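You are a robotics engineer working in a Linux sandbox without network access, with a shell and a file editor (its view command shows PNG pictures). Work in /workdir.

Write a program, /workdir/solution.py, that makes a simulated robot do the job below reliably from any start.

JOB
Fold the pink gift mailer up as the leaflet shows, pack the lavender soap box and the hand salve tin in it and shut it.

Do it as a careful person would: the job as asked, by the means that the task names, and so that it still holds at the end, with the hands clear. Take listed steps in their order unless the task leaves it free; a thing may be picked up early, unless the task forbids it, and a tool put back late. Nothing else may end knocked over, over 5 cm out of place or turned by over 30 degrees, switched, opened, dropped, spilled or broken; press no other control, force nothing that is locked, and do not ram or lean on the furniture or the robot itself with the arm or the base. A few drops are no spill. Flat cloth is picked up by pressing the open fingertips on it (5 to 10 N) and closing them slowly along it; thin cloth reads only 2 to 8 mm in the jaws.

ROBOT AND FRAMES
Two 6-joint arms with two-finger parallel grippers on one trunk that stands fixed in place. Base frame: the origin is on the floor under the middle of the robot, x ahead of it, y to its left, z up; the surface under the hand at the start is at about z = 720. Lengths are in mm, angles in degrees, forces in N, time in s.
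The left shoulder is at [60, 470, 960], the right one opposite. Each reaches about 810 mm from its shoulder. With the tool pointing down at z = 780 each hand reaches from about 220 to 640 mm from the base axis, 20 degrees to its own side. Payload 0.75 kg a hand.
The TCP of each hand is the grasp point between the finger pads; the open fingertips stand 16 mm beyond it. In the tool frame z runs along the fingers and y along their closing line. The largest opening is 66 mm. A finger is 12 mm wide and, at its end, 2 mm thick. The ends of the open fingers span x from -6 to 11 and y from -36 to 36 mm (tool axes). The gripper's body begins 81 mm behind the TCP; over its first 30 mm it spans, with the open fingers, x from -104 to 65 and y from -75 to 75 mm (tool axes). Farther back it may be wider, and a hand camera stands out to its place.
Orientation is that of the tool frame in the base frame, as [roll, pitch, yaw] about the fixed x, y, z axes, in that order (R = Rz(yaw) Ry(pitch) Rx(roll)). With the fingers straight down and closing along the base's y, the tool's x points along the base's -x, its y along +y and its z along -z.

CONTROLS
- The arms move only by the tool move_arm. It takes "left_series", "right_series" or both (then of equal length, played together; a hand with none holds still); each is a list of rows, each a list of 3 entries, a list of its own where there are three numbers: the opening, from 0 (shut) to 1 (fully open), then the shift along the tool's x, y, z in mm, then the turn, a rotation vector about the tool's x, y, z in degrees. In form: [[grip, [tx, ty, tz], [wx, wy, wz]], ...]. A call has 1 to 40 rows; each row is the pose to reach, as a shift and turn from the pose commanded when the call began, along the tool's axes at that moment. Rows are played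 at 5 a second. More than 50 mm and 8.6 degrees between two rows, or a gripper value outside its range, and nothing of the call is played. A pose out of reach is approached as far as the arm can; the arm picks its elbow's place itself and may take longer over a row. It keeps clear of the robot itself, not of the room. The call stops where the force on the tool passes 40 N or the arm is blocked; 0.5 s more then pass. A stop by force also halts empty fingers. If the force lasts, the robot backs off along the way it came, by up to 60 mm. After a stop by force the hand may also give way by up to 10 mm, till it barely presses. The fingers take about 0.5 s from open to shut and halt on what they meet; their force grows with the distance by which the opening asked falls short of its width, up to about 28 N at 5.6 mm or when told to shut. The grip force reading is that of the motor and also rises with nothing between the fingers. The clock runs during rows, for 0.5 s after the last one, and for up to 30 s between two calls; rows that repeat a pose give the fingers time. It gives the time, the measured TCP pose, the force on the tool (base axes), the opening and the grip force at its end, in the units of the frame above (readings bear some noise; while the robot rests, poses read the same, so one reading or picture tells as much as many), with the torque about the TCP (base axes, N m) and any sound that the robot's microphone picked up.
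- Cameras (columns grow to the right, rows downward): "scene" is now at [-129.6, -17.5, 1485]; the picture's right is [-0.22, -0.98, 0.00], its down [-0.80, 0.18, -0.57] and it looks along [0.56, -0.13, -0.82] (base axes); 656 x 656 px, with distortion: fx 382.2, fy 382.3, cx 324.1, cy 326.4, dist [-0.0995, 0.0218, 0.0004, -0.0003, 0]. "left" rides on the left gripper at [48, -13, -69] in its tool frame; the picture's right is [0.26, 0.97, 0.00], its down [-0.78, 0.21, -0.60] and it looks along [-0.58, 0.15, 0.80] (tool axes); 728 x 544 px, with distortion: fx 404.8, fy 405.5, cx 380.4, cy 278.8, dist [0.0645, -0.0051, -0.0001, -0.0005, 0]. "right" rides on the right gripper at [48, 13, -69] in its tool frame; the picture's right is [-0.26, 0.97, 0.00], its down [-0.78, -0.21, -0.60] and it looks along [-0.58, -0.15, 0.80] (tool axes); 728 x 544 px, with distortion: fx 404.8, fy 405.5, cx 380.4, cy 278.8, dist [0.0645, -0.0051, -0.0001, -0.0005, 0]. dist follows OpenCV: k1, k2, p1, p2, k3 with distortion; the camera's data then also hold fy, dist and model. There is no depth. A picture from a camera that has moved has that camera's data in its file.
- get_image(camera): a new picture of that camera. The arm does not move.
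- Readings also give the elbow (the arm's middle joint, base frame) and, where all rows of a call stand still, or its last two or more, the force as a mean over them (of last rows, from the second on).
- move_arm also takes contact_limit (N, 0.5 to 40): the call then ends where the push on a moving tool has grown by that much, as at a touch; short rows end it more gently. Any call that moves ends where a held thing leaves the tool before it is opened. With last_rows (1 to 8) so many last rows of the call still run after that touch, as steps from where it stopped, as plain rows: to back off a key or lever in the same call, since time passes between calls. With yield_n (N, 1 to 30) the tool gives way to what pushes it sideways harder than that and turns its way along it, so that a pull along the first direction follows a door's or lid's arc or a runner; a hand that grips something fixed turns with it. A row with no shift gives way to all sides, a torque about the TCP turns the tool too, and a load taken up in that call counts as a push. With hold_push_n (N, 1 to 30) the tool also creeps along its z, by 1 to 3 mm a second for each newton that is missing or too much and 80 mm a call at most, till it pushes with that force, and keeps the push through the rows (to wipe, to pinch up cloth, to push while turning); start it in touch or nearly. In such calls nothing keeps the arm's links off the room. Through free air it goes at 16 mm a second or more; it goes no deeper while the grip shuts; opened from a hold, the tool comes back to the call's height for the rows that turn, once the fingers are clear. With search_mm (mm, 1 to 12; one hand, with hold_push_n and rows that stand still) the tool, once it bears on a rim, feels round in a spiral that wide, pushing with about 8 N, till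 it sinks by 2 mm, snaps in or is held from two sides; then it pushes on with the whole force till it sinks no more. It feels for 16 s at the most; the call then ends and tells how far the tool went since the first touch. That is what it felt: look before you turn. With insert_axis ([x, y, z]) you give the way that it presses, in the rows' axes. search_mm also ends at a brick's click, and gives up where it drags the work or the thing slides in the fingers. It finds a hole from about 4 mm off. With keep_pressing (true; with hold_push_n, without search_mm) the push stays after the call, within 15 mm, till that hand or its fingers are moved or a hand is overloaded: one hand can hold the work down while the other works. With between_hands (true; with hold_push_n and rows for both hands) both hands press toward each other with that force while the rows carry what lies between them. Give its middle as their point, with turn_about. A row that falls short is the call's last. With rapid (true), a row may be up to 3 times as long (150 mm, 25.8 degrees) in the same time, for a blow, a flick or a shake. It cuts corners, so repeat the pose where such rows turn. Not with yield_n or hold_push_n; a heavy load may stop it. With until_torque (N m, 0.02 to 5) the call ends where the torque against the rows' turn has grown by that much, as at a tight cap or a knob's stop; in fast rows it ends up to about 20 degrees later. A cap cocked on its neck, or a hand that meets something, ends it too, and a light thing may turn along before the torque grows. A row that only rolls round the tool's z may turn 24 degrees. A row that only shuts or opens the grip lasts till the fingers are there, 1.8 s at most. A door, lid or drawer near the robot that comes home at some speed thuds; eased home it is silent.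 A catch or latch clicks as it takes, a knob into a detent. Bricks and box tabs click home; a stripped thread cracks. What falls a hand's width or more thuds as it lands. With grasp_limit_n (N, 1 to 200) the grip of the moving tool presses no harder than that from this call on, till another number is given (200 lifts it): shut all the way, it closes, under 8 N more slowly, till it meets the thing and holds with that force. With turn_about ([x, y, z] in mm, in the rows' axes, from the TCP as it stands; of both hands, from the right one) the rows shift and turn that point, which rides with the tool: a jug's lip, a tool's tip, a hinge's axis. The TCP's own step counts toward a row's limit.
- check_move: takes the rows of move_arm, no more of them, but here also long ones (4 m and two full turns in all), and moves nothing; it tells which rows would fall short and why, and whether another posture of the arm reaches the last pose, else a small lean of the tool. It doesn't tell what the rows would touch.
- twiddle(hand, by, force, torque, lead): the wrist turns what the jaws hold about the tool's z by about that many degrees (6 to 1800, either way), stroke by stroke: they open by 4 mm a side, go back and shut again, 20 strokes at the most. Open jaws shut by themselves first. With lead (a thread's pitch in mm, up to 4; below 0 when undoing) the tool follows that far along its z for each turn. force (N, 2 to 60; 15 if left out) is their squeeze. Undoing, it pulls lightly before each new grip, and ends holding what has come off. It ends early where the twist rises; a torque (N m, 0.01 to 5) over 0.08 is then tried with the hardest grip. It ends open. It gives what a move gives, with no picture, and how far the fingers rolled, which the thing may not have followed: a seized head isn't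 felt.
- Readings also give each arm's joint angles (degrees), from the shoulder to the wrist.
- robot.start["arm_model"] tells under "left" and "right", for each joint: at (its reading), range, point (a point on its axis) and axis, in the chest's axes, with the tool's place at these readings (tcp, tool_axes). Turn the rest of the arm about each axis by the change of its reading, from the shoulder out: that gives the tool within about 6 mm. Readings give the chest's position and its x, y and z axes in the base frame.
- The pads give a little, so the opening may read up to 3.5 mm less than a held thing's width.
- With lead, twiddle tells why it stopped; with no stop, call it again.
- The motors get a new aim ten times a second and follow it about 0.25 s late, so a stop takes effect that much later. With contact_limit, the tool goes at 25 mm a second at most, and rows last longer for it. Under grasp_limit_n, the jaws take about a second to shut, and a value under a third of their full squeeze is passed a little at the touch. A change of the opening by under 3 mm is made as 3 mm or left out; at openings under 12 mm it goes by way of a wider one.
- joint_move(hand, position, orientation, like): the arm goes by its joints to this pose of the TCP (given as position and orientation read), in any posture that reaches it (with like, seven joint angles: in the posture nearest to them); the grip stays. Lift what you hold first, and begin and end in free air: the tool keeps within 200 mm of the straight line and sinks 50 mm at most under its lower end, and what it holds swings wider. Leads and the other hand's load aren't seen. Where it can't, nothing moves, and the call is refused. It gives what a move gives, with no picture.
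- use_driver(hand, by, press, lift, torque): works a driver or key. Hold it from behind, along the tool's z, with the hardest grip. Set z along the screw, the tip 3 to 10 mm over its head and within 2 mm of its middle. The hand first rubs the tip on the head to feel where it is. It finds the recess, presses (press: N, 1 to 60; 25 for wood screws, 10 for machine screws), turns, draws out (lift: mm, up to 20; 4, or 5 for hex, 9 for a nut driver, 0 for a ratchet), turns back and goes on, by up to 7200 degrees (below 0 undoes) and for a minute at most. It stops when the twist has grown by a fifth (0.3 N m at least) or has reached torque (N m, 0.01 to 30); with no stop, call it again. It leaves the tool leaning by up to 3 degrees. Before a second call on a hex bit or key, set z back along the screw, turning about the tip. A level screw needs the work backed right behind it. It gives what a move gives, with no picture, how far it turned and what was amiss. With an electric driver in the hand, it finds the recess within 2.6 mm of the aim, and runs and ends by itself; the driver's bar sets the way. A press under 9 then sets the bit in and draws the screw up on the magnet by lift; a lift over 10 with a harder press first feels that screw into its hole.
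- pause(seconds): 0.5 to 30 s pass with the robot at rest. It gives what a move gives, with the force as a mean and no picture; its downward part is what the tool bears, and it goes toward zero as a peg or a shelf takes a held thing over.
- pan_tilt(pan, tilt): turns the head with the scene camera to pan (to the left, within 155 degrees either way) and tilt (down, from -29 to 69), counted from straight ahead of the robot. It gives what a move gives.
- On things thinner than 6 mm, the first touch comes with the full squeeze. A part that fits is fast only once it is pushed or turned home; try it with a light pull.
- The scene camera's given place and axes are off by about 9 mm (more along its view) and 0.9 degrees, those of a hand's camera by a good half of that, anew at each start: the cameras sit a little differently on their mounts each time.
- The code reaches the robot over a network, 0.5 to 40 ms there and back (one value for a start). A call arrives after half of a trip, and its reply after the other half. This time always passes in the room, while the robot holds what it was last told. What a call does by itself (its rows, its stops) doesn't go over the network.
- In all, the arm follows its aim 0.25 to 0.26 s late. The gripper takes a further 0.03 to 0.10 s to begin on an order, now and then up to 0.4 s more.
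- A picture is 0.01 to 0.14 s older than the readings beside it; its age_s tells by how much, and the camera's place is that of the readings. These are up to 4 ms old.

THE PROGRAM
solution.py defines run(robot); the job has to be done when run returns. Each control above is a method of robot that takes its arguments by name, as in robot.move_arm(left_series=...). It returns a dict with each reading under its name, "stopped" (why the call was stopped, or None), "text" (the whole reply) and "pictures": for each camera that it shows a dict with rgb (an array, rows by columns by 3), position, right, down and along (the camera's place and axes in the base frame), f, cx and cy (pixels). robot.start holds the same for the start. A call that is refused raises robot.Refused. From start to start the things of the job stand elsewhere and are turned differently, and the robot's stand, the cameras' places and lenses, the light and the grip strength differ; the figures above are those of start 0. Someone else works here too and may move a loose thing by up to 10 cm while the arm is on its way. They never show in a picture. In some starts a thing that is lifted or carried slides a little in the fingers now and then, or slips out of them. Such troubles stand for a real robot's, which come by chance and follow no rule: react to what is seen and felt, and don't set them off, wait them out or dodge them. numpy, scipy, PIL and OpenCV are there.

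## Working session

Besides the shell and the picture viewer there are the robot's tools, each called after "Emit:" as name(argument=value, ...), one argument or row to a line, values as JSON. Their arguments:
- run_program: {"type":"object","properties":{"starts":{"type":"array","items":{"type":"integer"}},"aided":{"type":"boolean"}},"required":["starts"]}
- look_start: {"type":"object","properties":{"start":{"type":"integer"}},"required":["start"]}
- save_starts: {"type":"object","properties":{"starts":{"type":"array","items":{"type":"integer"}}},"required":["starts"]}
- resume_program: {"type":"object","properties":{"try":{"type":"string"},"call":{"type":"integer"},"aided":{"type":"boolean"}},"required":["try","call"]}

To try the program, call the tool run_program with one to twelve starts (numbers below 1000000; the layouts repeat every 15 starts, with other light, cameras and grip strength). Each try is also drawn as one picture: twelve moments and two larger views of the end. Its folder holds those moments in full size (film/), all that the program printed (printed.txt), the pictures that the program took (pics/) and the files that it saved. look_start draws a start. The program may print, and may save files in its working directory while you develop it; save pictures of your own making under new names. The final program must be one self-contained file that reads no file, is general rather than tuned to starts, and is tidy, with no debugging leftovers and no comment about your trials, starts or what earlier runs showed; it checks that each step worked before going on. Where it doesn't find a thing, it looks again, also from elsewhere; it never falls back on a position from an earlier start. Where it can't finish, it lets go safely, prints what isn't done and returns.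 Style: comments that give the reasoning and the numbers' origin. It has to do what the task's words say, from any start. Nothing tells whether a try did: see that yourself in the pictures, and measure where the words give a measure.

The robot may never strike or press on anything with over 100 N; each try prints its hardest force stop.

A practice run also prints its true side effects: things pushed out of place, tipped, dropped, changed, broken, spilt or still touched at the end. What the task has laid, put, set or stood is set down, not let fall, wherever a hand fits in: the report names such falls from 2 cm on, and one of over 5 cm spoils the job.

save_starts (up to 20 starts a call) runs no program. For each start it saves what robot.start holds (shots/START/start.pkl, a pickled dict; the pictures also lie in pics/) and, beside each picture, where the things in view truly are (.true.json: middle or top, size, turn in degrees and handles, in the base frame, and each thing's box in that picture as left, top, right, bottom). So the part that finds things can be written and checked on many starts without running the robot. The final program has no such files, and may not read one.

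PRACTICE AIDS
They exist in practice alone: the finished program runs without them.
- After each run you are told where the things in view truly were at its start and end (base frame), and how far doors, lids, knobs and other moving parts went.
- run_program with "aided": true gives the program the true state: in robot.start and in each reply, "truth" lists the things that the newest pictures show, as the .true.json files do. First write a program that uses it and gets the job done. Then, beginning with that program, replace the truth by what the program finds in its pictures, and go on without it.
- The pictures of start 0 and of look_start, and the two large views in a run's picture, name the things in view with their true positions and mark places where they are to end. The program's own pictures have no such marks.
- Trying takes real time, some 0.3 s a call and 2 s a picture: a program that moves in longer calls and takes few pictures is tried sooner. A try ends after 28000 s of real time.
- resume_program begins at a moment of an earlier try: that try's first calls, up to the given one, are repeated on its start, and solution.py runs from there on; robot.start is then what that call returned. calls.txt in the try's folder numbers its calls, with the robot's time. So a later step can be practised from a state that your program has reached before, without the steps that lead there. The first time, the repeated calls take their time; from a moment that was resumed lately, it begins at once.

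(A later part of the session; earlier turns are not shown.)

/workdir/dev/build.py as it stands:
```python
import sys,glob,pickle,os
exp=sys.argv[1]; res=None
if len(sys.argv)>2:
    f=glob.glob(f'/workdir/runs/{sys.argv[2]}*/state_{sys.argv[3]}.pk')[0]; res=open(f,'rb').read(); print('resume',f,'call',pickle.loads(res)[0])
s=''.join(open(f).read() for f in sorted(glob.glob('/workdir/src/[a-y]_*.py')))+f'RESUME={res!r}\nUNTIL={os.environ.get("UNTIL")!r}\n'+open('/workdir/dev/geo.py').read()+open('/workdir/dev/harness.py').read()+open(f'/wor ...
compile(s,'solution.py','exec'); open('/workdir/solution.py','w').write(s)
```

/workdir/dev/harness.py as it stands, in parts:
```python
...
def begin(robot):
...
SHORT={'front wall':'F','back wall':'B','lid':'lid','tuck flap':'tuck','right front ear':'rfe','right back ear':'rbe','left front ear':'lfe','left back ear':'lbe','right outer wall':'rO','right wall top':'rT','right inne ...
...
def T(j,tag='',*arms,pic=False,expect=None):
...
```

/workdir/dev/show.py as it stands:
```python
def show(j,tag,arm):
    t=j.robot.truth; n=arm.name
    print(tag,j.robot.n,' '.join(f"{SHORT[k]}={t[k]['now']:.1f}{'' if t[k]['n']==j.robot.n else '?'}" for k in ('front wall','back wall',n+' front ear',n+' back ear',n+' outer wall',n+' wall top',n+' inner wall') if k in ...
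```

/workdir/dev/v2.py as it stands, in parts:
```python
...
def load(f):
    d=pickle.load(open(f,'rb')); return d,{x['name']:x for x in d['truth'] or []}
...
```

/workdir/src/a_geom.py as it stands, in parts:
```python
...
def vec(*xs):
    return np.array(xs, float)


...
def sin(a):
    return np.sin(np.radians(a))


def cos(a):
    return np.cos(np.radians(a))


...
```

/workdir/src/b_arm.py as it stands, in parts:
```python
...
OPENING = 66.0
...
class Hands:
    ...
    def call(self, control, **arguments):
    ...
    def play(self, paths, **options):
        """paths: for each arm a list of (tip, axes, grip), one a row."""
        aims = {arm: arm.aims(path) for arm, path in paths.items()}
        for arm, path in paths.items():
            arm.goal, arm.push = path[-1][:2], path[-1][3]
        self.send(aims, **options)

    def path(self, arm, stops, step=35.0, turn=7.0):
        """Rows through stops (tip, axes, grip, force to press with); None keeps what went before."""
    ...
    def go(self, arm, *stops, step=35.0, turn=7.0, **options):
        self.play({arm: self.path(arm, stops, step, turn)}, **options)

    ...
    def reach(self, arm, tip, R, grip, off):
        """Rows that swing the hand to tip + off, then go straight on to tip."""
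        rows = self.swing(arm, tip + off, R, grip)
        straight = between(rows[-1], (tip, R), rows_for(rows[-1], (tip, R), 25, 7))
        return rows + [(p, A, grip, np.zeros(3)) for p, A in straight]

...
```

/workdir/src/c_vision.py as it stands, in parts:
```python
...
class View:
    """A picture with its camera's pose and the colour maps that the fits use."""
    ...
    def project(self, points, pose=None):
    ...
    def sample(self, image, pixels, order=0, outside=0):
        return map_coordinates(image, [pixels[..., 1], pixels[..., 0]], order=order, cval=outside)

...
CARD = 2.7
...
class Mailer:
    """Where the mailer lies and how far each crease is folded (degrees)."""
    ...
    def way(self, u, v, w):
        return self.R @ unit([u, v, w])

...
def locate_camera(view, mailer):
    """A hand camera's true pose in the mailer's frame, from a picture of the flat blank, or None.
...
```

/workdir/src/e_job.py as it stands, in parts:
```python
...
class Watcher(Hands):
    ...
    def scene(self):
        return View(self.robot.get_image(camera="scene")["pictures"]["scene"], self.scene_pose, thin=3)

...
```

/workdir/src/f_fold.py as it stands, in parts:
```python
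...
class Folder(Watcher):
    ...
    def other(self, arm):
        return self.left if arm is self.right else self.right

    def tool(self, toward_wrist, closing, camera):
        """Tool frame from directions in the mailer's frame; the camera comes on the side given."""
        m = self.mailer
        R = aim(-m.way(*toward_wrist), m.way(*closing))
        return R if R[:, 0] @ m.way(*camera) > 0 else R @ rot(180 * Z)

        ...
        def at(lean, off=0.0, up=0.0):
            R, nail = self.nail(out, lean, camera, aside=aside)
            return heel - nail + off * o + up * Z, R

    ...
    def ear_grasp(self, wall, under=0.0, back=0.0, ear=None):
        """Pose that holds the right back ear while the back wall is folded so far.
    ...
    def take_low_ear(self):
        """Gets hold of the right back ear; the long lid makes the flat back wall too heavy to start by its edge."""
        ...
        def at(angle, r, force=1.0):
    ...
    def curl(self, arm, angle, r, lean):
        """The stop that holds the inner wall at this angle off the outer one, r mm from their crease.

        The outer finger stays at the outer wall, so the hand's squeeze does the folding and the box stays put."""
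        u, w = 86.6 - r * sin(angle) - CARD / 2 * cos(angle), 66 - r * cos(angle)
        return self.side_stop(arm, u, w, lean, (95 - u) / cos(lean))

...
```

View /workdir/pics/m.png

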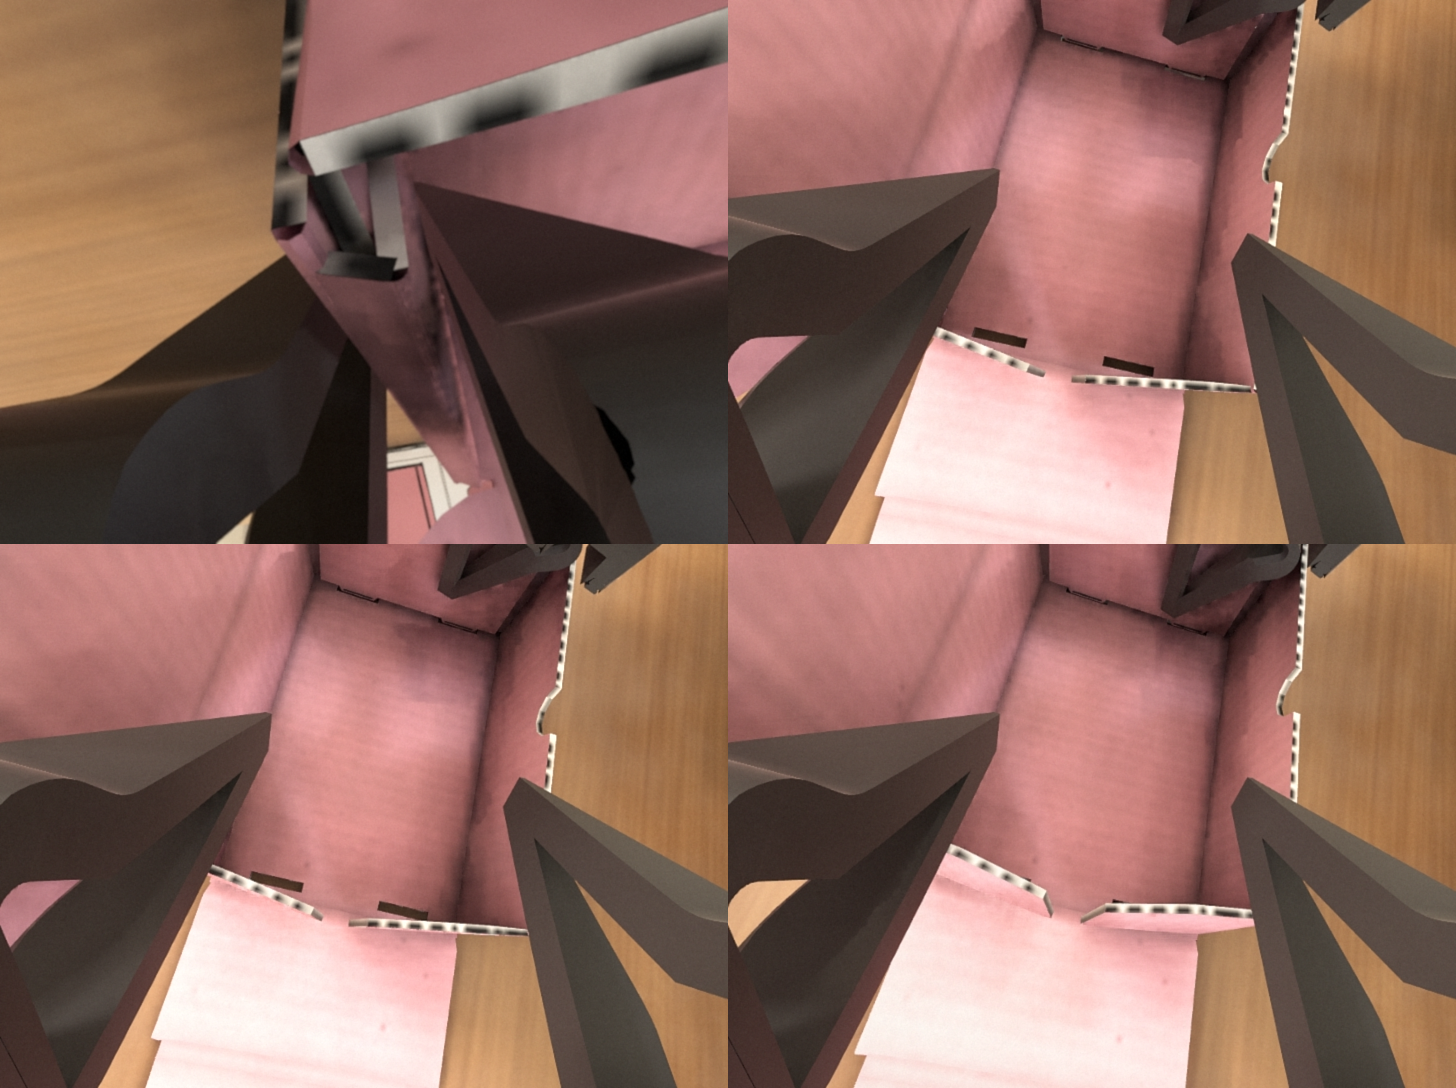

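```bash
cd /workdir; python3 -c "
import cv2,numpy as np
ims=[cv2.imread('runs/070_start0/'+f)[10:110,290:520] for f in ('p181_left.png','p183_left.png','p190_left.png')]
ims=[cv2.resize(np.clip(i.astype(float)*1.8,0,255).astype('uint8'),None,fx=5,fy=4,interpolation=cv2.INTER_CUBIC) for i in ims]
cv2.imwrite('pics/m.png',np.vstack(ims))"; grep -n "right\]\|curl\|squeez\|slid\|seated\|click\|up:" runs/068_start0/printed.txt | head -20; echo; grep -n "curl\|squeez\|slid\|seated\|click\|up:" runs/068_start3/printed.txt | head -30
```

```text
53:[171] up: F=84 B=80 rfe=88 rbe=87 rO=78 rT=8 rI=22 | off [-2.6 0. ] 0.3 | r miss [-1 -1 1] F [ 2 -3 2] w 25
54:[173] curl 60: B=81 rfe=90 rbe=96 rO=90 rT=73 rI=41 | off [-2.6 0. ] 0.3 | r miss [-1 3 5] F [ 3 -2 3] w 47 f+/right inner:-0 d405/right wing:-2
55:[175] curl 22: rbe=89 rO=89 rT=70 rI=88 | off [-5.7 -1. ] 1.1 | r miss [-3 1 2] F [ 2 -2 2] w 28 f+/right inner:-1
57:[178] squeezed: B=83 rO=90 rT=67 rI=113 | off [-0.4 -2.1] 0.7 tilt 2 z 725.0 | r miss [ 1 -0 -1] F [-4 3 1] w 8 f-/right outer:1 f+/right top:-0 f+/right inner:-2
58:[180] slid: | off [ 2.3 -2.9] 0.3 | r miss [ 4 -2 -2] F [ 2 -2 10] w 9 f+/right top:1 f+/right inner:-2

52:[164] up: F=86 B=80 rfe=88 rbe=87 rO=81 rT=9 | off [-1.1 0.5] -0.0 | r miss [-2 -1 1] F [ 3 -2 2] w 25
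53:[166] curl 60: B=82 rfe=90 rbe=95 rO=90 rT=79 rI=37 | off [-1.1 0.5] -0.0 | r miss [0 4 5] F [ 3 -2 0] w 46 f-/right outer:1 f+/right inner:1 d405/right wing:-5
54:[168] curl 22: B=84 rbe=89 rO=89 rT=89 rI=70 | off [-4.9 -1.7] 2.1 | r miss [-3 0 2] F [ 3 -3 3] w 28 f+/right inner:-0
56:[171] squeezed: rO=90 rT=70 rI=110 | off [ 0.4 -0.6] 0.8 | r miss [ 2 -1 -0] F [-1 1 -0] w 8 f-/right outer:1 f+/right top:-0 f+/right inner:-2
57:[173] slid: rT=80 rI=100 | off [ 0.4 -0.6] 0.8 | r miss [ 2 -2 -2] F [-0 -1 9] w 9 f-/right outer:1 f+/right inner:-1
59:   MSG 177 heard: click, click
60:[177] seated: F=88 B=88 rT=88 rI=92 | off [-0.3 0.8] 0.3 | r miss [0 0 1] F [-3 2 18] w 0 f-/right top:1
71:[201] up: F=89 lfe=89 lbe=88 lO=79 lT=7 lI=25 | off [0.3 0.7] 0.2 | l miss [ 1 -0 -5] F [-3 -3 2] w 25 f-/left inner:-0
72:[203] curl 60: lfe=90 lbe=90 lO=90 lT=88 lI=37 | off [0.3 0.7] 0.2 | l miss [-0 1 -2] F [-0 0 1] w 45 f+/left outer:0 f-/left inner:0 d405/left wing:-6
73:[205] curl 22: rT=87 lO=89 lT=98 lI=63 | off [ 5.3 -10.3] -8.6 | l miss [ 2 -0 -3] F [-2 -2 2] w 27 d405/lid:-1 d405/tuck:-1 f+/left outer:-2 f+/left top:-2 f-/left inner:-1
75:[208] squeezed: lT=76 lI=104 | off [-1.2 3.8] 0.4 | l miss [-1 0 -0] F [3 2 0] w 8 f+/left outer:-1 f+/left top:1 f-/left top:1 f-/left inner:-1
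76:   MSG 210 heard: click, click
77:[210] slid: lT=81 lI=100 | off [-2.4 1.8] 0.4 | l miss [-3 -1 -1] F [-0 0 8] w 9 d405/tuck:1 f+/left outer:0 f-/left inner:-0
79:[214] seated: lT=87 lI=92 | off [0.2 0.8] -0.1 | l miss [-2 1 -0] F [ 3 1 19] w 0 d405/tuck:-1 f+/left outer:1 f+/left top:0 f-/left top:-1 f+/left inner:1 f-/left inner:-0
110:[263] right wing squeezed: B=90 lid=-7 tuck=3 rW=15 | off [-25.7 -15.5] -9.6 tilt 1 z 722.0 | r miss [-0 0 -6] F [ 1 -3 1] w 0
121:[288] right wing squeezed: B=90 lid=0 tuck=0 rI=95 rW=172 | off [-0.6 -1.2] -0.3 | r miss [ 2 2 -5] F [ 5 -5 3] w 7 f-/lid:1 f+/right wing:-1
128:[299] left wing squeezed: lW=172 | off [-0.8 0.1] 0.0 | l miss [-3 0 0] F [-7 -6 5] w 7 f+/lid:-0 f+/left wing:1 f-/left wing:-0
```

View /workdir/pics/m.png

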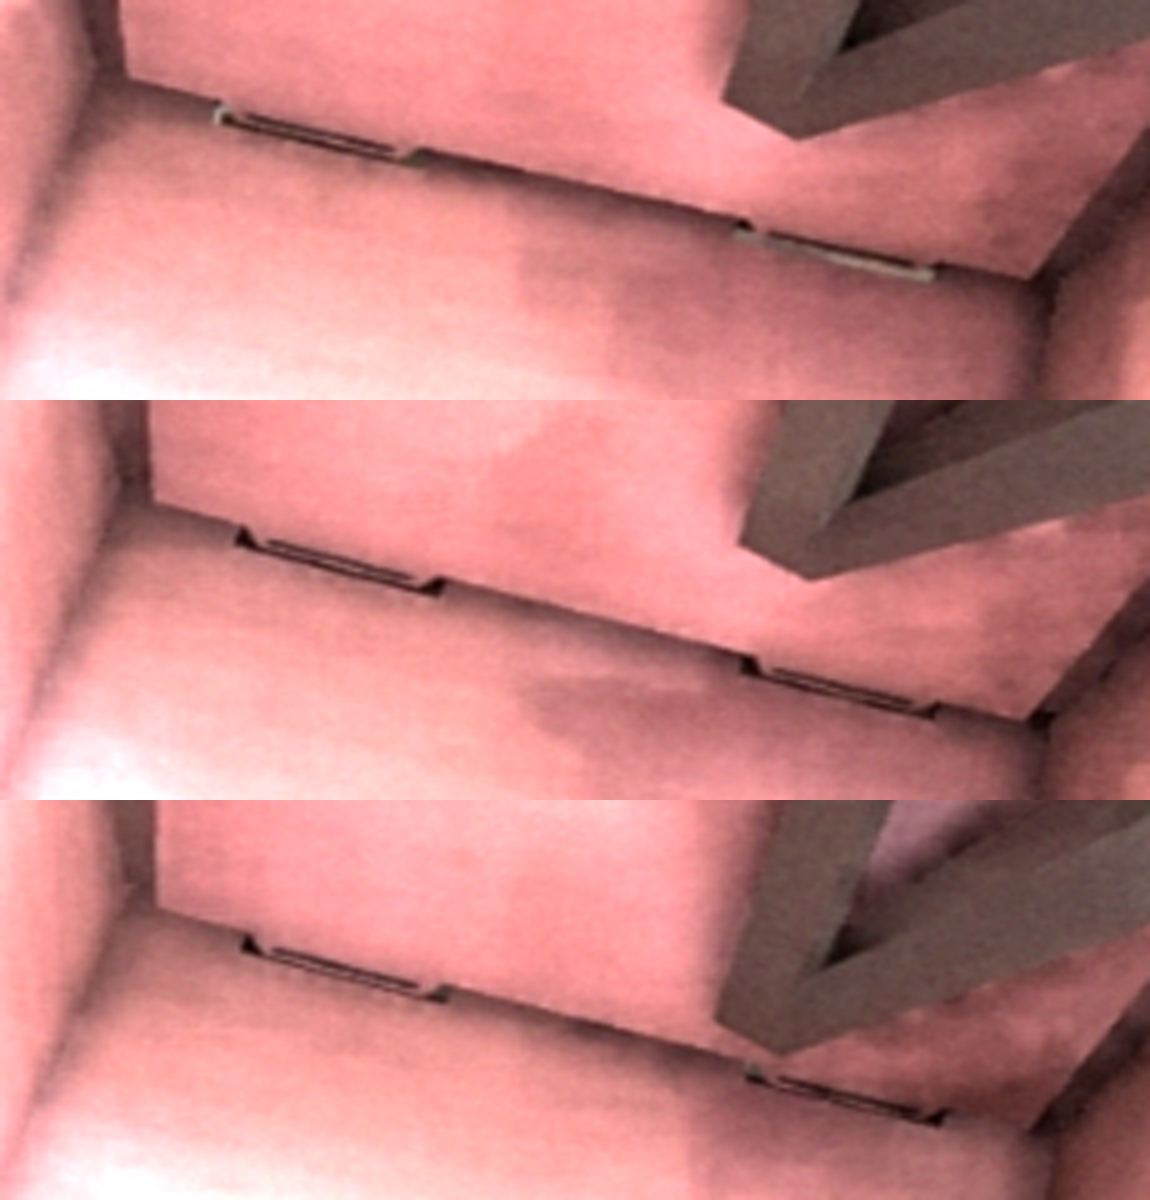

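```bash
cd /workdir; sed -n 57,66p runs/068_start0/printed.txt | cut -c1-260; cat dev/core.py; cat > /tmp/s.py <<'E'
import sys; sys.path.insert(0,'/workdir/dev')
from core import *
import pickle,glob
for f in sorted(glob.glob('/workdir/runs/068_start0/p0*_left.pkl'))[:8]+sorted(glob.glob('/workdir/runs/068_start0/p0*_right.pkl'))[:8]:
    d=pickle.load(open(f,'rb'))
    v=View(d['pic'],d['pose']); m=Mailer(*d['mailer'])
    p=locate_camera(v,m)
    if p is None: continue
    v.pose=(m.at(*p[0]),m.R@p[1])
    out=[]
    for s in (1,-1):
        us=np.arange(76,100,.1)
        prof=np.mean([v.sample(v.light,v.project(np.array([m.at(s*u,vv,CARD) for u in us])),1) for vv in (-35,-30,-25)],0)
        if v.sample(v.hidden,v.project(m.at(s*86,-30,CARD)[None]),outside=1)[0]: continue
        th=(np.median(prof)+prof.min())/2; i=np.nonzero(prof<th)[0]
        out.append((s,us[i[0]].round(1),us[i[-1]].round(1)))
    print(f[-15:],p[0].round(),out)
E
python3 /tmp/s.py
```

```text
[178] squeezed: B=83 rO=90 rT=67 rI=113 | off [-0.4 -2.1] 0.7 tilt 2 z 725.0 | r miss [ 1 -0 -1] F [-4 3 1] w 8 f-/right outer:1 f+/right top:-0 f+/right inner:-2
[180] slid: | off [ 2.3 -2.9] 0.3 | r miss [ 4 -2 -2] F [ 2 -2 10] w 9 f+/right top:1 f+/right inner:-2
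   see [436.1  10.9 -81.7] 0.54 {'back': 88} err [43.5  3.8  6.4]
   see [436.2  10.6 -81.6] 0.54 {'back': 88} err [43.6  3.5  6.5]
RETRY 182 the mailer is not to be seen as it should be [('roll_side', 1296), ('update', 888)]
[182] failed: F=83 rT=63 rI=106 lO=1 | off [ 7.2 -8.3] 1.8 tilt 17 z 772.0
MARK fail1 call 182 t 439.4
   see [ 428.6   36.3 -109. ] 0.09 {'back': 93} err [107.8 164.3 -43.7]
   see [ 386.7 -108.2  -64.6] 0.26 {'back': 92} err [65.8 19.8  0.7]
RETRY 192 the mailer is not to be seen as it should be [('roll_side', 1273), ('update', 888)]
"""the sources without the harness, for offline tests"""
import glob,pickle,json,numpy as np
exec(''.join(open(f).read() for f in sorted(glob.glob('/workdir/src/[a-y]_*.py'))))
np.set_printoptions(precision=2,suppress=True,linewidth=220)
def shot(n):
    st=pickle.load(open(f'/workdir/shots/{n}/start.pkl','rb')); t=json.load(open(f'/workdir/shots/{n}/pics/000_scene.true.json'))
    t=t if isinstance(t,list) else t.get('things',t)
    return st,{x['name']:x for x in t}
0/p007_left.pkl [-24. -37. 229.] [(1, np.float64(84.5), np.float64(88.3)), (-1, np.float64(84.6), np.float64(88.8))]
0/p009_left.pkl [-76. -48. 212.] [(1, np.float64(84.1), np.float64(87.7))]
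0/p011_left.pkl [-226.  -53.  119.] [(1, np.float64(83.8), np.float64(89.7)), (-1, np.float64(84.3), np.float64(88.9))]
0/p013_left.pkl [-149.  -47.  170.] [(1, np.float64(84.0), np.float64(88.5)), (-1, np.float64(85.9), np.float64(99.9))]
0/p015_left.pkl [-58. -51. 218.] [(1, np.float64(84.3), np.float64(87.2))]
0/p017_left.pkl [ 25. -81. 219.] [(1, np.float64(84.3), np.float64(88.4)), (-1, np.float64(84.8), np.float64(89.1))]
/p020_right.pkl [ 69.  10. 205.] [(1, np.float64(84.6), np.float64(88.7))]
/p022_right.pkl [-68.  31. 194.] [(1, np.float64(84.4), np.float64(87.8))]
/p024_right.pkl [106.  28. 190.] [(1, np.float64(84.5), np.float64(88.9)), (-1, np.float64(84.7), np.float64(88.5))]
/p026_right.pkl [193. 139. 106.] [(1, np.float64(84.8), np.float64(88.9)), (-1, np.float64(83.5), np.float64(90.2))]
/p028_right.pkl [133.  92. 157.] [(1, np.float64(84.7), np.float64(99.9)), (-1, np.float64(84.5), np.float64(88.7))]
/p030_right.pkl [ 86.  36. 204.] [(1, np.float64(84.4), np.float64(88.8)), (-1, np.float64(84.7), np.float64(88.5))]
/p032_right.pkl [ 66. -41. 200.] [(-1, np.float64(84.7), np.float64(88.7))]
```

```bash
cd /workdir; for r in 068_start0 068_start3; do echo $r; grep -v "see\|MARK" runs/$r/printed.txt | sed -n 2,36p | cut -c1-150; done
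```

```text
068_start0
[35] DONE finding the mailer: | off [0. 0.] 0.0
[49] nipped: rbe=1 | off [ 0.3 -0.6] 0.0 | r miss [ 2 1 -0] F [ 0 1 12] w 65 f+/back:-0 f-/right back ear:-1 f-/table:1
[50] tilted: rbe=37 | off [ 0.3 -0.6] 0.0 | r miss [ 2 0 -1] F [ 5 -2 14] w 60 f+/back:0 f-/right back ear:-2
[67] under: rbe=25 | off [-0.7 -0.7] -0.0 | r miss [-5 -3 2] F [ 2 1 -2] w 33 f-/right back ear:0
[69] pinched: B=4 lid=-5 rbe=51 | off [-0.7 -0.5] 0.2 | r miss [ 0 2 -4] F [-7 6 -2] w 5 f+/right back ear:-2 f-/right back ear:-0 | l miss [ 1 1 -0] 
[74] rolled: B=141 lid=-1 rbe=-51 lbe=-8 | off [ 11.3 -13.2] 7.6 | r miss [ 6 10 1] F [ 3 2 -0] w 2 f+/right back ear:-0 f-/right back ear:-1
[76] pressed: B=142 rbe=-50 lbe=-13 | off [ 11.3 -13.2] 7.6 | r miss [ 7 10 1] F [ 7 -2 17] w 2 f+/right back ear:-0 f-/right back ear:-1
[82] DONE the back wall: F=1 B=83 rbe=0 lfe=1 lbe=-1 rO=1 | off [-0.9 -0.1] -0.2
[96] nipped: B=80 rfe=1 rO=0 | off [-1.1 0.7] -0.0 | r miss [ 2 0 -0] F [ 2 -2 14] w 66 f+/floor:-0 f-/front:-2 f-/table:0
[97] tilted: F=37 | off [-1.2 0.6] -0.0 | r miss [ 2 1 -1] F [ 6 -5 18] w 64 f+/floor:-1 f-/front:-2
[102] 48: F=33 lO=-2 lT=8 | off [-2.8 1.5] 0.3 tilt 7 z 741.0 | r miss [-4 -7 -1] F [-1 -3 -4] w 66 f-/front:0 | l miss [-0 2 -0] F [ 0 -0 21] w 66
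[105] pressed: F=148 rfe=-28 lfe=-28 lO=-0 lT=1 | off [-1.4 1.6] 0.5 | r miss [-0 -2 1] F [ 0 -2 13] w 32 f-/front:-0
[109] DONE the front wall: F=88 tuck=-1 rfe=-12 lfe=-12 | off [-1.2 0.3] -0.1
[116] right back ear: B=75 rbe=157 | off [-1.2 0.1] -0.0 | r miss [2 2 0] F [ 3 -3 2] w 0 f+/right back ear:1
[120] right front ear: F=82 rfe=160 rbe=79 | off [-1.5 0.1] -0.1 | r miss [-2 -5 -1] F [-1 2 -0] w 0 f-/right front ear:1
[124] DONE the right ears: rfe=81 | off [-1.7 -0.1] -0.3
[131] left back ear: lbe=161 | off [-1.8 -0.1] 0.0 | l miss [-1 2 -0] F [-3 -2 1] w 0 f+/left back ear:1 f-/left back ear:-0
[135] left front ear: lfe=160 lbe=81 | off [-1.7 -0.4] 0.1 | l miss [ 2 -5 0] F [-1 1 1] w 0 f+/left front ear:1
[139] DONE the left ears: lfe=82 | off [-1.6 -0.2] 0.0
[154] nipped: rI=1 | off [-1.5 -0. ] 0.1 | r miss [1 0 0] F [-0 1 12] w 65 f-/right top:0 f+/right inner:0
[155] tilted: rfe=83 rT=11 rI=23 | off [-1.5 -0. ] 0.1 | r miss [ 1 0 -0] F [ 5 -2 17] w 64 f-/right back ear:-5 f-/right front ear:-6 f-/right outer:
[170] under: F=88 B=84 lid=1 rfe=81 rT=8 rI=20 rW=2 | off [-2.6 0. ] 0.3 | r miss [ 2 -0 1] F [6 1 0] w 0
[171] up: F=84 B=80 rfe=88 rbe=87 rO=78 rT=8 rI=22 | off [-2.6 0. ] 0.3 | r miss [-1 -1 1] F [ 2 -3 2] w 25
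[173] curl 60: B=81 rfe=90 rbe=96 rO=90 rT=73 rI=41 | off [-2.6 0. ] 0.3 | r miss [-1 3 5] F [ 3 -2 3] w 47 f+/right inner:-0 d405/right wing:-2
[175] curl 22: rbe=89 rO=89 rT=70 rI=88 | off [-5.7 -1. ] 1.1 | r miss [-3 1 2] F [ 2 -2 2] w 28 f+/right inner:-1
   MSG 176 stopped in row 9 (right hand): the held thing left the tool; the commanded pose is now the measured one
[178] squeezed: B=83 rO=90 rT=67 rI=113 | off [-0.4 -2.1] 0.7 tilt 2 z 725.0 | r miss [ 1 -0 -1] F [-4 3 1] w 8 f-/right outer:1 f+/right top:-0 f+/ri
[180] slid: | off [ 2.3 -2.9] 0.3 | r miss [ 4 -2 -2] F [ 2 -2 10] w 9 f+/right top:1 f+/right inner:-2
[182] failed: F=83 rT=63 rI=106 lO=1 | off [ 7.2 -8.3] 1.8 tilt 17 z 772.0
[192] failed: B=79 rfe=82 rbe=79 rO=52 rT=40 rI=65 | off [142.2 -80.2] 24.6 tilt 79 z 780.0
[194] failed: | off [142.2 -80.2] 24.6 tilt 79 z 780.0
[196] failed: | off [142.2 -80.2] 24.6 tilt 79 z 780.0
068_start3
[35] DONE finding the mailer: | off [0. 0.] 0.0
[49] nipped: rbe=1 | off [-0.1 0.5] -0.0 | r miss [2 2 2] F [ 2 1 14] w 66 f-/right back ear:-1
[50] tilted: rbe=38 | off [-0.1 0.5] -0.0 | r miss [-0 2 1] F [ 5 -3 17] w 62 f-/right back ear:-1
[67] under: rbe=25 | off [-0.2 0.2] 0.1 | r miss [-6 -1 3] F [ 0 3 -3] w 33 f-/right back ear:-2
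[69] pinched: B=8 rbe=48 | off [-0.5 0.8] 0.4 | r miss [-0 2 -2] F [-5 6 1] w 5 f+/right back ear:0 f-/right back ear:-1 | l miss [ 1 -1 -0] F [ 0 -1 
[74] rolled: F=1 B=142 rbe=-51 lbe=-9 | off [ 7.2 -6.8] 4.8 | r miss [ 4 11 3] F [-1 2 -2] w 2 f+/right back ear:-1 f-/right back ear:-0
[76] pressed: B=144 rbe=-49 lbe=-17 | off [ 7. -6.5] 4.9 | r miss [5 9 2] F [ 2 2 13] w 2 f+/right back ear:-1 f-/right back ear:-0
[82] DONE the back wall: B=84 rbe=-3 lbe=-6 | off [-0.1 0.1] 0.1
[96] nipped: B=82 | off [-0. 1.] 0.1 | r miss [-1 -1 2] F [-1 -1 15] w 64 f-/front:-2
[97] tilted: F=35 | off [-0. 1.] 0.1 | r miss [-0 -0 1] F [ 4 -5 18] w 62 f-/front:-1
[102] 48: F=32 lO=-2 lT=8 | off [-1.6 1.4] -0.1 tilt 7 z 743.0 | r miss [-4 -7 0] F [-3 -2 -4] w 66 | l miss [ 0 1 -1] F [-1 -3 22] w 66
[105] pressed: F=150 rfe=-33 lfe=-33 lO=-0 lT=0 | off [-0. 2.2] 0.2 | r miss [-1 -3 0] F [ 3 -2 15] w 31
[109] DONE the front wall: F=89 rfe=-15 lfe=-15 | off [-0.1 1.2] -0.0
[116] right back ear: B=77 rbe=156 | off [-0.4 0.4] -0.2 | r miss [2 2 0] F [ 3 -3 3] w 0 f+/right back ear:1
[120] right front ear: F=83 rfe=163 rbe=79 | off [-0.4 0.5] -0.1 | r miss [-5 -5 -1] F [0 1 0] w 0
[124] DONE the right ears: rfe=83 | off [-0.7 0.8] -0.3
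[131] left back ear: lbe=157 | off [-0.7 1. ] -0.2 | l miss [-2 1 -1] F [-3 -3 3] w 0 f-/left back ear:0
[135] left front ear: F=82 lfe=161 lbe=80 | off [-0.5 0.7] -0.2 | l miss [ 2 -5 1] F [-1 2 -0] w 0 f+/left front ear:-0 f-/left front ear:1
[139] DONE the left ears: B=76 lfe=82 | off [-0.4 0.9] -0.3
[148] nipped: | off [-0.1 0.5] -0.2 | r miss [1 0 1] F [ 1 -1 15] w 66 f+/right inner:-1
[149] tilted: rfe=86 rT=14 rI=20 | off [-0.1 0.5] -0.2 | r miss [1 1 2] F [ 6 -3 20] w 65 f-/right back ear:-5 f-/right front ear:-6 f-/right outer:1 
[163] under: F=89 B=85 lid=1 rfe=83 rT=7 rI=18 rW=1 | off [-1.1 0.5] -0.0 | r miss [5 1 1] F [ 7 -0 -1] w 0 f+/right inner:1
[164] up: F=86 B=80 rfe=88 rbe=87 rO=81 rT=9 | off [-1.1 0.5] -0.0 | r miss [-2 -1 1] F [ 3 -2 2] w 25
[166] curl 60: B=82 rfe=90 rbe=95 rO=90 rT=79 rI=37 | off [-1.1 0.5] -0.0 | r miss [0 4 5] F [ 3 -2 0] w 46 f-/right outer:1 f+/right inner:1 d405/rig
[168] curl 22: B=84 rbe=89 rO=89 rT=89 rI=70 | off [-4.9 -1.7] 2.1 | r miss [-3 0 2] F [ 3 -3 3] w 28 f+/right inner:-0
   MSG 169 stopped in row 9 (right hand): the held thing left the tool; the commanded pose is now the measured one
[171] squeezed: rO=90 rT=70 rI=110 | off [ 0.4 -0.6] 0.8 | r miss [ 2 -1 -0] F [-1 1 -0] w 8 f-/right outer:1 f+/right top:-0 f+/right inner:-2
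[173] slid: rT=80 rI=100 | off [ 0.4 -0.6] 0.8 | r miss [ 2 -2 -2] F [-0 -1 9] w 9 f-/right outer:1 f+/right inner:-1
   MSG 177 heard: click, click
[177] seated: F=88 B=88 rT=88 rI=92 | off [-0.3 0.8] 0.3 | r miss [0 0 1] F [-3 2 18] w 0 f-/right top:1
[179] DONE the right wall: | off [0. 0.5] 0.3
[189] nipped: | off [-0.2 0.6] -0.1 | l miss [-4 1 0] F [-5 -3 24] w 60 f+/left top:0 f+/left inner:-0 f-/left inner:-2
[190] tilted: lI=32 | off [-0.2 0.6] -0.1 | l miss [-3 2 -1] F [-7 -3 21] w 59 f+/left back ear:-3 f+/left front ear:-5 f+/left top:1 f+/left inner:1 
[200] under: F=91 B=89 lT=6 lI=23 lW=1 | off [0.3 0.7] 0.2 | l miss [ 1 -0 -2] F [-2 1 -1] w 0 f-/left inner:-0
[201] up: F=89 lfe=89 lbe=88 lO=79 lT=7 lI=25 | off [0.3 0.7] 0.2 | l miss [ 1 -0 -5] F [-3 -3 2] w 25 f-/left inner:-0
```

```bash
cd /workdir; python3 - <<'E'
import json
t=json.load(open('shots/0/pics/000_scene.true.json'))
t=t if isinstance(t,list) else t.get('things',t)
for x in t:
    print({k:v for k,v in x.items() if k not in('box','pivot','axis')})
E
ls runs/068_start0/film; grep -n "pause" runs/068_start0/calls.txt | head -4 | cut -c1-200; cat dev/geo.py
```

```text
{'name': 'pink gift mailer', 'centre': [312.0, -7.0, 721.0], 'size': [186.0, 118.0, 3.0], 'yaw': -114.0, 'tilt': 0, 'foot_top_z': [720.0, 723.0]}
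{'name': 'lavender soap box', 'centre': [301.0, -417.0, 733.0], 'size': [75.0, 50.0, 19.0], 'yaw': -76.0, 'tilt': 0, 'foot_top_z': [724.0, 743.0]}
{'name': 'pink gift mailer inside', 'top': [316.0, -9.0, 723.0], 'size': [142.0, 91.0], 'yaw': -114.0}
{'name': 'hand salve tin', 'centre': [393.0, -401.0, 732.0], 'size': [49.0, 49.0, 17.0], 'yaw': -80.0, 'tilt': 0, 'foot_top_z': [724.0, 741.0]}
{'name': 'pink gift mailer front wall', 'centre': [229.0, 29.0, 721.0], 'moves': 'turns', 'now': 0.0, 'shut_open': [90.0, 0.0]}
{'name': 'pink gift mailer right outer wall', 'centre': [262.0, -122.0, 721.0], 'moves': 'turns', 'now': -0.0, 'shut_open': [90.0, 0.0]}
{'name': 'pink gift mailer back wall', 'centre': [395.0, -43.0, 721.0], 'moves': 'turns', 'now': -0.0, 'shut_open': [90.0, 0.0]}
{'name': 'pink gift mailer right wall top', 'centre': [248.0, -154.0, 721.0], 'moves': 'turns', 'now': 0.0, 'shut_open': [90.0, 0.0]}
{'name': 'pink gift mailer right back ear', 'centre': [347.0, -149.0, 721.0], 'handles': [[335.0, -167.0, 721.0]], 'moves': 'turns', 'now': 0.0, 'shut_open': [90.0, 0.0]}
{'name': 'pink gift mailer left outer wall', 'centre': [362.0, 107.0, 721.0], 'moves': 'turns', 'now': -0.0, 'shut_open': [90.0, 0.0]}
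{'name': 'pink gift mailer right inner wall', 'centre': [234.0, -185.0, 721.0], 'handles': [[225.0, -207.0, 721.0]], 'moves': 'turns', 'now': 0.0, 'shut_open': [90.0, 0.0]}
{'name': 'outer shower door', 'centre': [168.0, -645.0, 944.0], 'handles': [[415.0, -602.0, 1050.0]], 'moves': 'slides', 'now': 0.0, 'shut_open': [0.0, 580.0]}
{'name': 'pink gift mailer left front ear', 'centre': [276.0, 135.0, 721.0], 'handles': [[288.0, 152.0, 721.0]], 'moves': 'turns', 'now': -0.0, 'shut_open': [90.0, 0.0]}
{'name': 'pink gift mailer left back ear', 'centre': [440.0, 64.0, 721.0], 'handles': [[445.0, 84.0, 721.0]], 'moves': 'turns', 'now': 0.0, 'shut_open': [90.0, 0.0]}
{'name': 'pink gift mailer left wall top', 'centre': [376.0, 139.0, 721.0], 'moves': 'turns', 'now': 0.0, 'shut_open': [90.0, 0.0]}
{'name': 'pink gift mailer lid', 'centre': [476.0, -79.0, 721.0], 'moves': 'turns', 'now': -0.0, 'shut_open': [90.0, 0.0]}
00_0s.png
01_31s.png
02_78s.png
03_113s.png
04_150s.png
05_201s.png
06_265s.png
07_301s.png
08_346s.png
09_412s.png
10_454s.png
11_456s.png
51:51 106.7 s pause
76:76 172.6 s pause
98:98 231.8 s pause
105:105 256.9 s pause
from scipy.spatial import ConvexHull
def _box(x,y,z): return np.array([(a,b,c) for a in x for b in y for c in z],float)
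def pieces(width):
    """convex pieces of the gripper, tool frame relative to TIP"""
    out={}
    for s in (1,-1):
        h=width/2
        out['f+' if s>0 else 'f-']=np.array([(x,s*(h+y),z) for x,y,z in [(-3,0,16),(9,0,16),(-3,2,16),(9,2,16),(-27,4,-50),(30,4,-50),(-27,30,-50),(30,30,-50),(-27,4,-78),(30,4,-78),(-27,36,-78),(30,36,-78)]],float)
    out['rail']=_box((-37,32),(-75,75),(-78,-102)); out['d405']=np.array([(x,y,z) for y in(-30,30) for x,z in((-118,-120),(-95,-94),(-65,-115),(-75,-140),(-20,-125),(-20,-140))],float)
    out['cube']=_box((40,66),(-25,25),(-74,-97)); out['wrist']=_box((-30,35),(-35,35),(-102,-215))
    return {k:v-TIP for k,v in out.items()}
_H={}
def hulls(width):
    k=round(width)
    if k not in _H: _H[k]={n:(P,ConvexHull(P).equations,ConvexHull(P).simplices) for n,P in pieces(k).items()}
    return _H[k]
def _grid(o):
    o=np.float32(o); P=[(u,v) for u in np.arange(o[:,0].min(),o[:,0].max(),4) for v in np.arange(o[:,1].min(),o[:,1].max(),4) if cv2.pointPolygonTest(o,(float(u),float(v)),False)>=0]
    P+=[a+(b-a)*t for a,b in zip(o,np.roll(o,-1,0)) for t in np.arange(0,1,2/np.linalg.norm(b-a))]
    return np.column_stack([np.array(P),np.full(len(P),CARD/2)])
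GRID={n:_grid(p[3]) for n,p in PANELS.items()}
def clash(m,tip,R,width,margin=0,other=None):
    out=[]
    for n,G in GRID.items():
        A,t=m.frame(n); P=(G@A.T+t-tip)@R
        for k,(V,E,_) in hulls(width).items():
            d=(P@E[:,:3].T+E[:,3]).max(1).min()-CARD/2
            if d<margin: out.append(f'{k}/{n}:{d:.0f}')
    for k,(V,E,_) in hulls(width).items():
        W=V@R.T+tip
        if W[:,2].min()-TABLE<margin: out.append(f'{k}/table:{W[:,2].min()-TABLE:.0f}')
        if other:
            S=np.concatenate([W+(np.roll(W,i,0)-W)*t for i in range(1,len(W)//2+1) for t in(0,.25,.5,.75)])
            for k2,(V2,E2,_) in hulls(other[2]).items():
                d=(((S-other[0])@other[1])@E2[:,:3].T+E2[:,3]).max(1).min()
                if d<20: out.append(f'{k}/OTHER {k2}:{d:.0f}')
    return out
def draw(m,hands,eye=(0.5,-1,0.6),size=420,scale=1.05):
    e=m.R@unit(eye); r=unit(np.cross(Z,e)); u=np.cross(e,r); c=m.at(0,0,70); im=np.full((size,size,3),235,np.uint8); zb=np.full((size,size),-1e9); yy,xx=np.mgrid[:size,:size]
    def poly(P,col,edge):
        Q=np.column_stack([size/2+scale*(P-c)@r,size/2-scale*(P-c)@u,(P-c)@e]); n=np.cross(Q[1]-Q[0],Q[-1]-Q[0])
        if abs(n[2])<1e-6: return
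        k=np.zeros((size,size),np.uint8); cv2.fillPoly(k,[np.int32(Q[:,:2].round())],1)
        if edge: cv2.polylines(k,[np.int32(Q[:,:2].round())],True,2)
        z=np.clip(Q[0,2]-(n[0]*(xx-Q[0,0])+n[1]*(yy-Q[0,1]))/n[2],Q[:,2].min(),Q[:,2].max()); ok=(k>0)&(z>zb-.5); zb[ok]=z[ok]
        sh=.55+.45*abs(unit(np.cross(P[1]-P[0],P[-1]-P[0]))@unit([.3,.5,1])); im[ok]=np.array(col)*sh; im[ok&(k==2)]=(60,40,90)
    for n,p in PANELS.items(): poly(np.array([m.on(n,*q,CARD/2) for q in p[3]]),(200,170,255),True)
    for (tip,R,w),col in zip(hands,((200,140,90),(110,170,110))):
        for V,E,S in hulls(w).values():
            for s in S: poly(V[s]@R.T+tip,col,False)
    return im
```

```bash
cd /workdir; grep -n "rolled\|pressed" runs/068_start0/printed.txt | cut -c1-260; cat > dev/e43.py <<'E'
def sh(j,tag):
    t=j.robot.truth; print(tag,j.robot.n,' '.join(f"{SHORT[k]}={t[k]['now']:.1f}" for k in ('back wall','lid','tuck flap','right back ear','left back ear','left outer wall','right outer wall') if k in t and t[k]['n']==j.robot.n),t['pink gift mailer']['tilt'])
def run(robot):
    j=begin(robot); arm=j.right
    j.take_low_ear()
    j.go(arm, *[j.ear_grasp(a) for a in (*np.arange(20, 151, 10), 155)], step=8)
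    T(j,'rolled',arm,j.left,pic=True); j.scene()
    j.go(arm, (None, None, None, -18 * Z), ())
    for k in range(3):
        j.call("pause", seconds=30); j.scene(); sh(j,'held')
    j.go(arm, (None, None, None, 0), *[j.ear_grasp(a) for a in range(140, 99, -10)], j.ear_grasp(86, ear=5), step=10)
    j.go(arm, (None, None, 0.5), j.ear_grasp(86, 0, 60, 5), (j.ear_grasp(86, 0, 60, 5)[0] + vec(0, -60, 100),))
    j.scene(); sh(j,'free')
    for k in range(4):
        j.call("pause", seconds=30); j.scene(); sh(j,'free')
E
python3 dev/build.py e43 068_start0 moved
```

```text
15:[74] rolled: B=141 lid=-1 rbe=-51 lbe=-8 | off [ 11.3 -13.2] 7.6 | r miss [ 6 10 1] F [ 3 2 -0] w 2 f+/right back ear:-0 f-/right back ear:-1
16:[76] pressed: B=142 rbe=-50 lbe=-13 | off [ 11.3 -13.2] 7.6 | r miss [ 7 10 1] F [ 7 -2 17] w 2 f+/right back ear:-0 f-/right back ear:-1
26:[105] pressed: F=148 rfe=-28 lfe=-28 lO=-0 lT=1 | off [-1.4 1.6] 0.5 | r miss [-0 -2 1] F [ 0 -2 13] w 32 f-/front:-0
resume /workdir/runs/068_start0/state_moved.pk call 60
```

Emit:
resume_program(
  try="runs/068_start0",
  call=60,
  aided=true,
)

```text
start 0: the program ran to its end; ended at 381 s after 33 calls; force stops 0; side effects: gift mailer left inner is still touched; picture: runs/071_start0/film.png
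truly, at the start (base frame, mm): pink gift mailer middle [312.0, -7.0, 721.0], turned -114.0 degrees; lavender soap box middle [301.0, -417.0, 733.0], turned -76.0 degrees; pink gift mailer inside top [316.0, -9.0, 723.0], turned -114.0 degrees; hand salve tin middle [393.0, -401.0, 732.0], turned -80.0 degrees; pink gift mailer front wall middle [229.0, 29.0, 721.0], turned to 0.0 degrees (shut 90.0, open 0.0); pink gift mailer right outer wall middle [262.0, -122.0, 721.0], turned to -0.0 degrees (shut 90.0, open 0.0); pink gift mailer back wall middle [395.0, -43.0, 721.0], turned to -0.0 degrees (shut 90.0, open 0.0); pink gift mailer right wall top middle [248.0, -154.0, 721.0], turned to 0.0 degrees (shut 90.0, open 0.0); pink gift mailer right back ear middle [347.0, -149.0, 721.0], turned to 0.0 degrees (shut 90.0, open 0.0); pink gift mailer left outer wall middle [362.0, 107.0, 721.0], turned to -0.0 degrees (shut 90.0, open 0.0); pink gift mailer right inner wall middle [234.0, -185.0, 721.0], turned to 0.0 degrees (shut 90.0, open 0.0); outer shower door middle [168.0, -645.0, 944.0], slid to 0.0 (shut 0.0, open 580.0); pink gift mailer left front ear middle [276.0, 135.0, 721.0], turned to -0.0 degrees (shut 90.0, open 0.0); pink gift mailer left back ear middle [440.0, 64.0, 721.0], turned to 0.0 degrees (shut 90.0, open 0.0); pink gift mailer left wall top middle [376.0, 139.0, 721.0], turned to 0.0 degrees (shut 90.0, open 0.0); pink gift mailer lid middle [476.0, -79.0, 721.0], turned to -0.0 degrees (shut 90.0, open 0.0)
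truly, at the end (base frame, mm): pink gift mailer middle [338.0, 0.0, 722.0], turned -85.0 degrees; lavender soap box middle [301.0, -417.0, 733.0], turned -76.0 degrees; pink gift mailer inside top [342.0, 1.0, 723.0], turned -85.0 degrees; hand salve tin middle [393.0, -401.0, 732.0], turned -80.0 degrees; pink gift mailer left wall top middle [324.0, 160.0, 721.0], turned to -0.3 degrees (shut 90.0, open 0.0); pink gift mailer left inner wall middle [321.0, 194.0, 721.0], turned to 0.4 degrees (shut 90.0, open 0.0); pink gift mailer left back ear middle [392.0, 121.0, 751.0], turned to -5.4 degrees (shut 90.0, open 0.0); pink gift mailer left outer wall middle [327.0, 125.0, 722.0], turned to -0.0 degrees (shut 90.0, open 0.0); pink gift mailer left lid wing middle [401.0, 111.0, 842.0], turned to 0.0 degrees (shut 90.0, open 0.0); pink gift mailer left front ear middle [239.0, 109.0, 723.0], turned to 1.0 degrees (shut 90.0, open 0.0); pink gift mailer right lid wing middle [419.0, -99.0, 842.0], turned to 0.0 degrees (shut 90.0, open 0.0); pink gift mailer back wall middle [400.0, 6.0, 753.0], turned to 83.9 degrees (shut 90.0, open 0.0); pink gift mailer right inner wall middle [354.0, -193.0, 723.0], turned to 0.0 degrees (shut 90.0, open 0.0); pink gift mailer right back ear middle [409.0, -110.0, 752.0], turned to 0.6 degrees (shut 90.0, open 0.0); pink gift mailer right wall top middle [351.0, -159.0, 722.0], turned to 0.2 degrees (shut 90.0, open 0.0); pink gift mailer lid middle [410.0, 6.0, 841.0], turned to -0.7 degrees (shut 90.0, open 0.0)
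truly, parts that move: pink gift mailer front wall turns from 90 (shut) to 0 (open) degrees: 0 at the start, 0 to 0 on the way, 0 at the end; pink gift mailer right outer wall turns from 90 (shut) to 0 (open) degrees: -0 at the start, -0 to 1.2 on the way, 1.2 at the end; pink gift mailer back wall turns from 90 (shut) to 0 (open) degrees: -0 at the start, -0 to 143.4 on the way, 83.9 at the end; pink gift mailer right wall top turns from 90 (shut) to 0 (open) degrees: 0 at the start, 0 to 0.2 on the way, 0.2 at the end; pink gift mailer right back ear turns from 90 (shut) to 0 (open) degrees: 0 at the start, -50.8 to 50.8 on the way, 0.6 at the end; pink gift mailer left outer wall turns from 90 (shut) to 0 (open) degrees: -0 at the start, -4.7 to 1 on the way, -0 at the end; pink gift mailer right inner wall turns from 90 (shut) to 0 (open) degrees: 0 at the start, 0 to 0 on the way, 0 at the end; outer shower door slides from 0 (shut) to 580 (open) mm: 0 at the start, 0 to 0 on the way, 0 at the end
MARK moved call 60 t 127.6
   see [354.5   8.1 -93.8] 0.99 {'back': 0} err [ 0.6 -0.9  0. ]
[67] under: rbe=24 | off [-0.9 -0.7] -0.0 | r miss [-5 -3 1] F [ 2 -0 -2] w 33 f-/right back ear:-0
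[69] pinched: B=5 lid=-6 rbe=51 | off [-0.5 -0.2] 0.3 | r miss [ 0 2 -4] F [-7 7 -2] w 5 f+/right back ear:-2 f-/right back ear:-0 | l miss [ 1 0 -0] F [-1 -0 15] w 0 f-/floor:1
[74] rolled: B=141 lid=-1 rbe=-51 lbe=-8 | off [ 12. -12.8] 7.9 | r miss [ 7 11 2] F [ 4 2 -1] w 2 f+/right back ear:0 f-/right back ear:-1 | l miss [-1 2 -0] F [-1 -2 22] w 66 f-/left inner:0
held 78 B=142.6 rbe=-49.7 lbe=-13.8 lO=-0.5 rO=0.2 0
held 80 B=143.0 rbe=-49.7 lbe=-14.6 lO=-0.5 rO=0.2 0
held 82 B=143.4 rbe=-49.7 lbe=-16.3 lO=-0.5 rO=0.2 0
free 85 B=83.9 lid=-0.7 rbe=0.7 lbe=-5.4 lO=-0.1 0
free 87 B=83.9 lid=-0.7 rbe=0.7 lbe=-5.4 lO=-0.1 0
free 89 B=83.9 lid=-0.7 rbe=0.7 lbe=-5.4 lO=-0.1 0
free 91 B=83.9 lid=-0.7 rbe=0.7 lbe=-5.4 lO=-0.0 0
free 93 B=83.9 lid=-0.7 rbe=0.6 lbe=-5.4 lO=-0.0 0
```

```bash
cd /workdir; (cat dev/show.py; cat <<'E'

def run(robot):
    j=begin(robot); arm=j.right; other=j.left; m=j.mailer; s=1
    j.go(arm,(),(),(),grasp_limit_n=2.5); show(j,'loose',arm)
    R=j.tool((-0.06,-sin(12),cos(12)),(1,0,0),(0,-1,0))
    j.play({other:j.reach(other,m.at(-95,2,22),R,36/OPENING,m.way(-.1,0,1)*75)}); T(j,'astride',other,arm); show(j,'astride',arm)
    j.go(other,(m.at(-91,2,22),None,0.0),(),(),(),grasp_limit_n=6); T(j,'pinched',other); show(j,'pinched',arm)
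    j.go(other,(None,None,None,-6*Z),(m.at(-91,2,12),),(),step=4); T(j,'dragged',other); show(j,'dragged',arm)
    j.scene()
    j.go(arm,(),(),(),grasp_limit_n=7); show(j,'7N',arm)
    j.go(arm,(None,None,None,-10*Z),(j.curl(arm,0,46,0)[0],),(),step=4); show(j,'slid',arm)
    j.go(arm,(None,None,None,0),(None,None,0.3),(),(arm.goal[0]+70*Z,),grasp_limit_n=200); show(j,'up',arm)
    j.go(other,(None,None,None,0),(None,None,0.5),(),(other.goal[0]+70*Z,),grasp_limit_n=200); j.scene(); show(j,'up',arm)
E
) > dev/e44.py; python3 dev/build.py e44 069_start0 sqright
```

```text
resume /workdir/runs/069_start0/state_sqright.pk call 178
```

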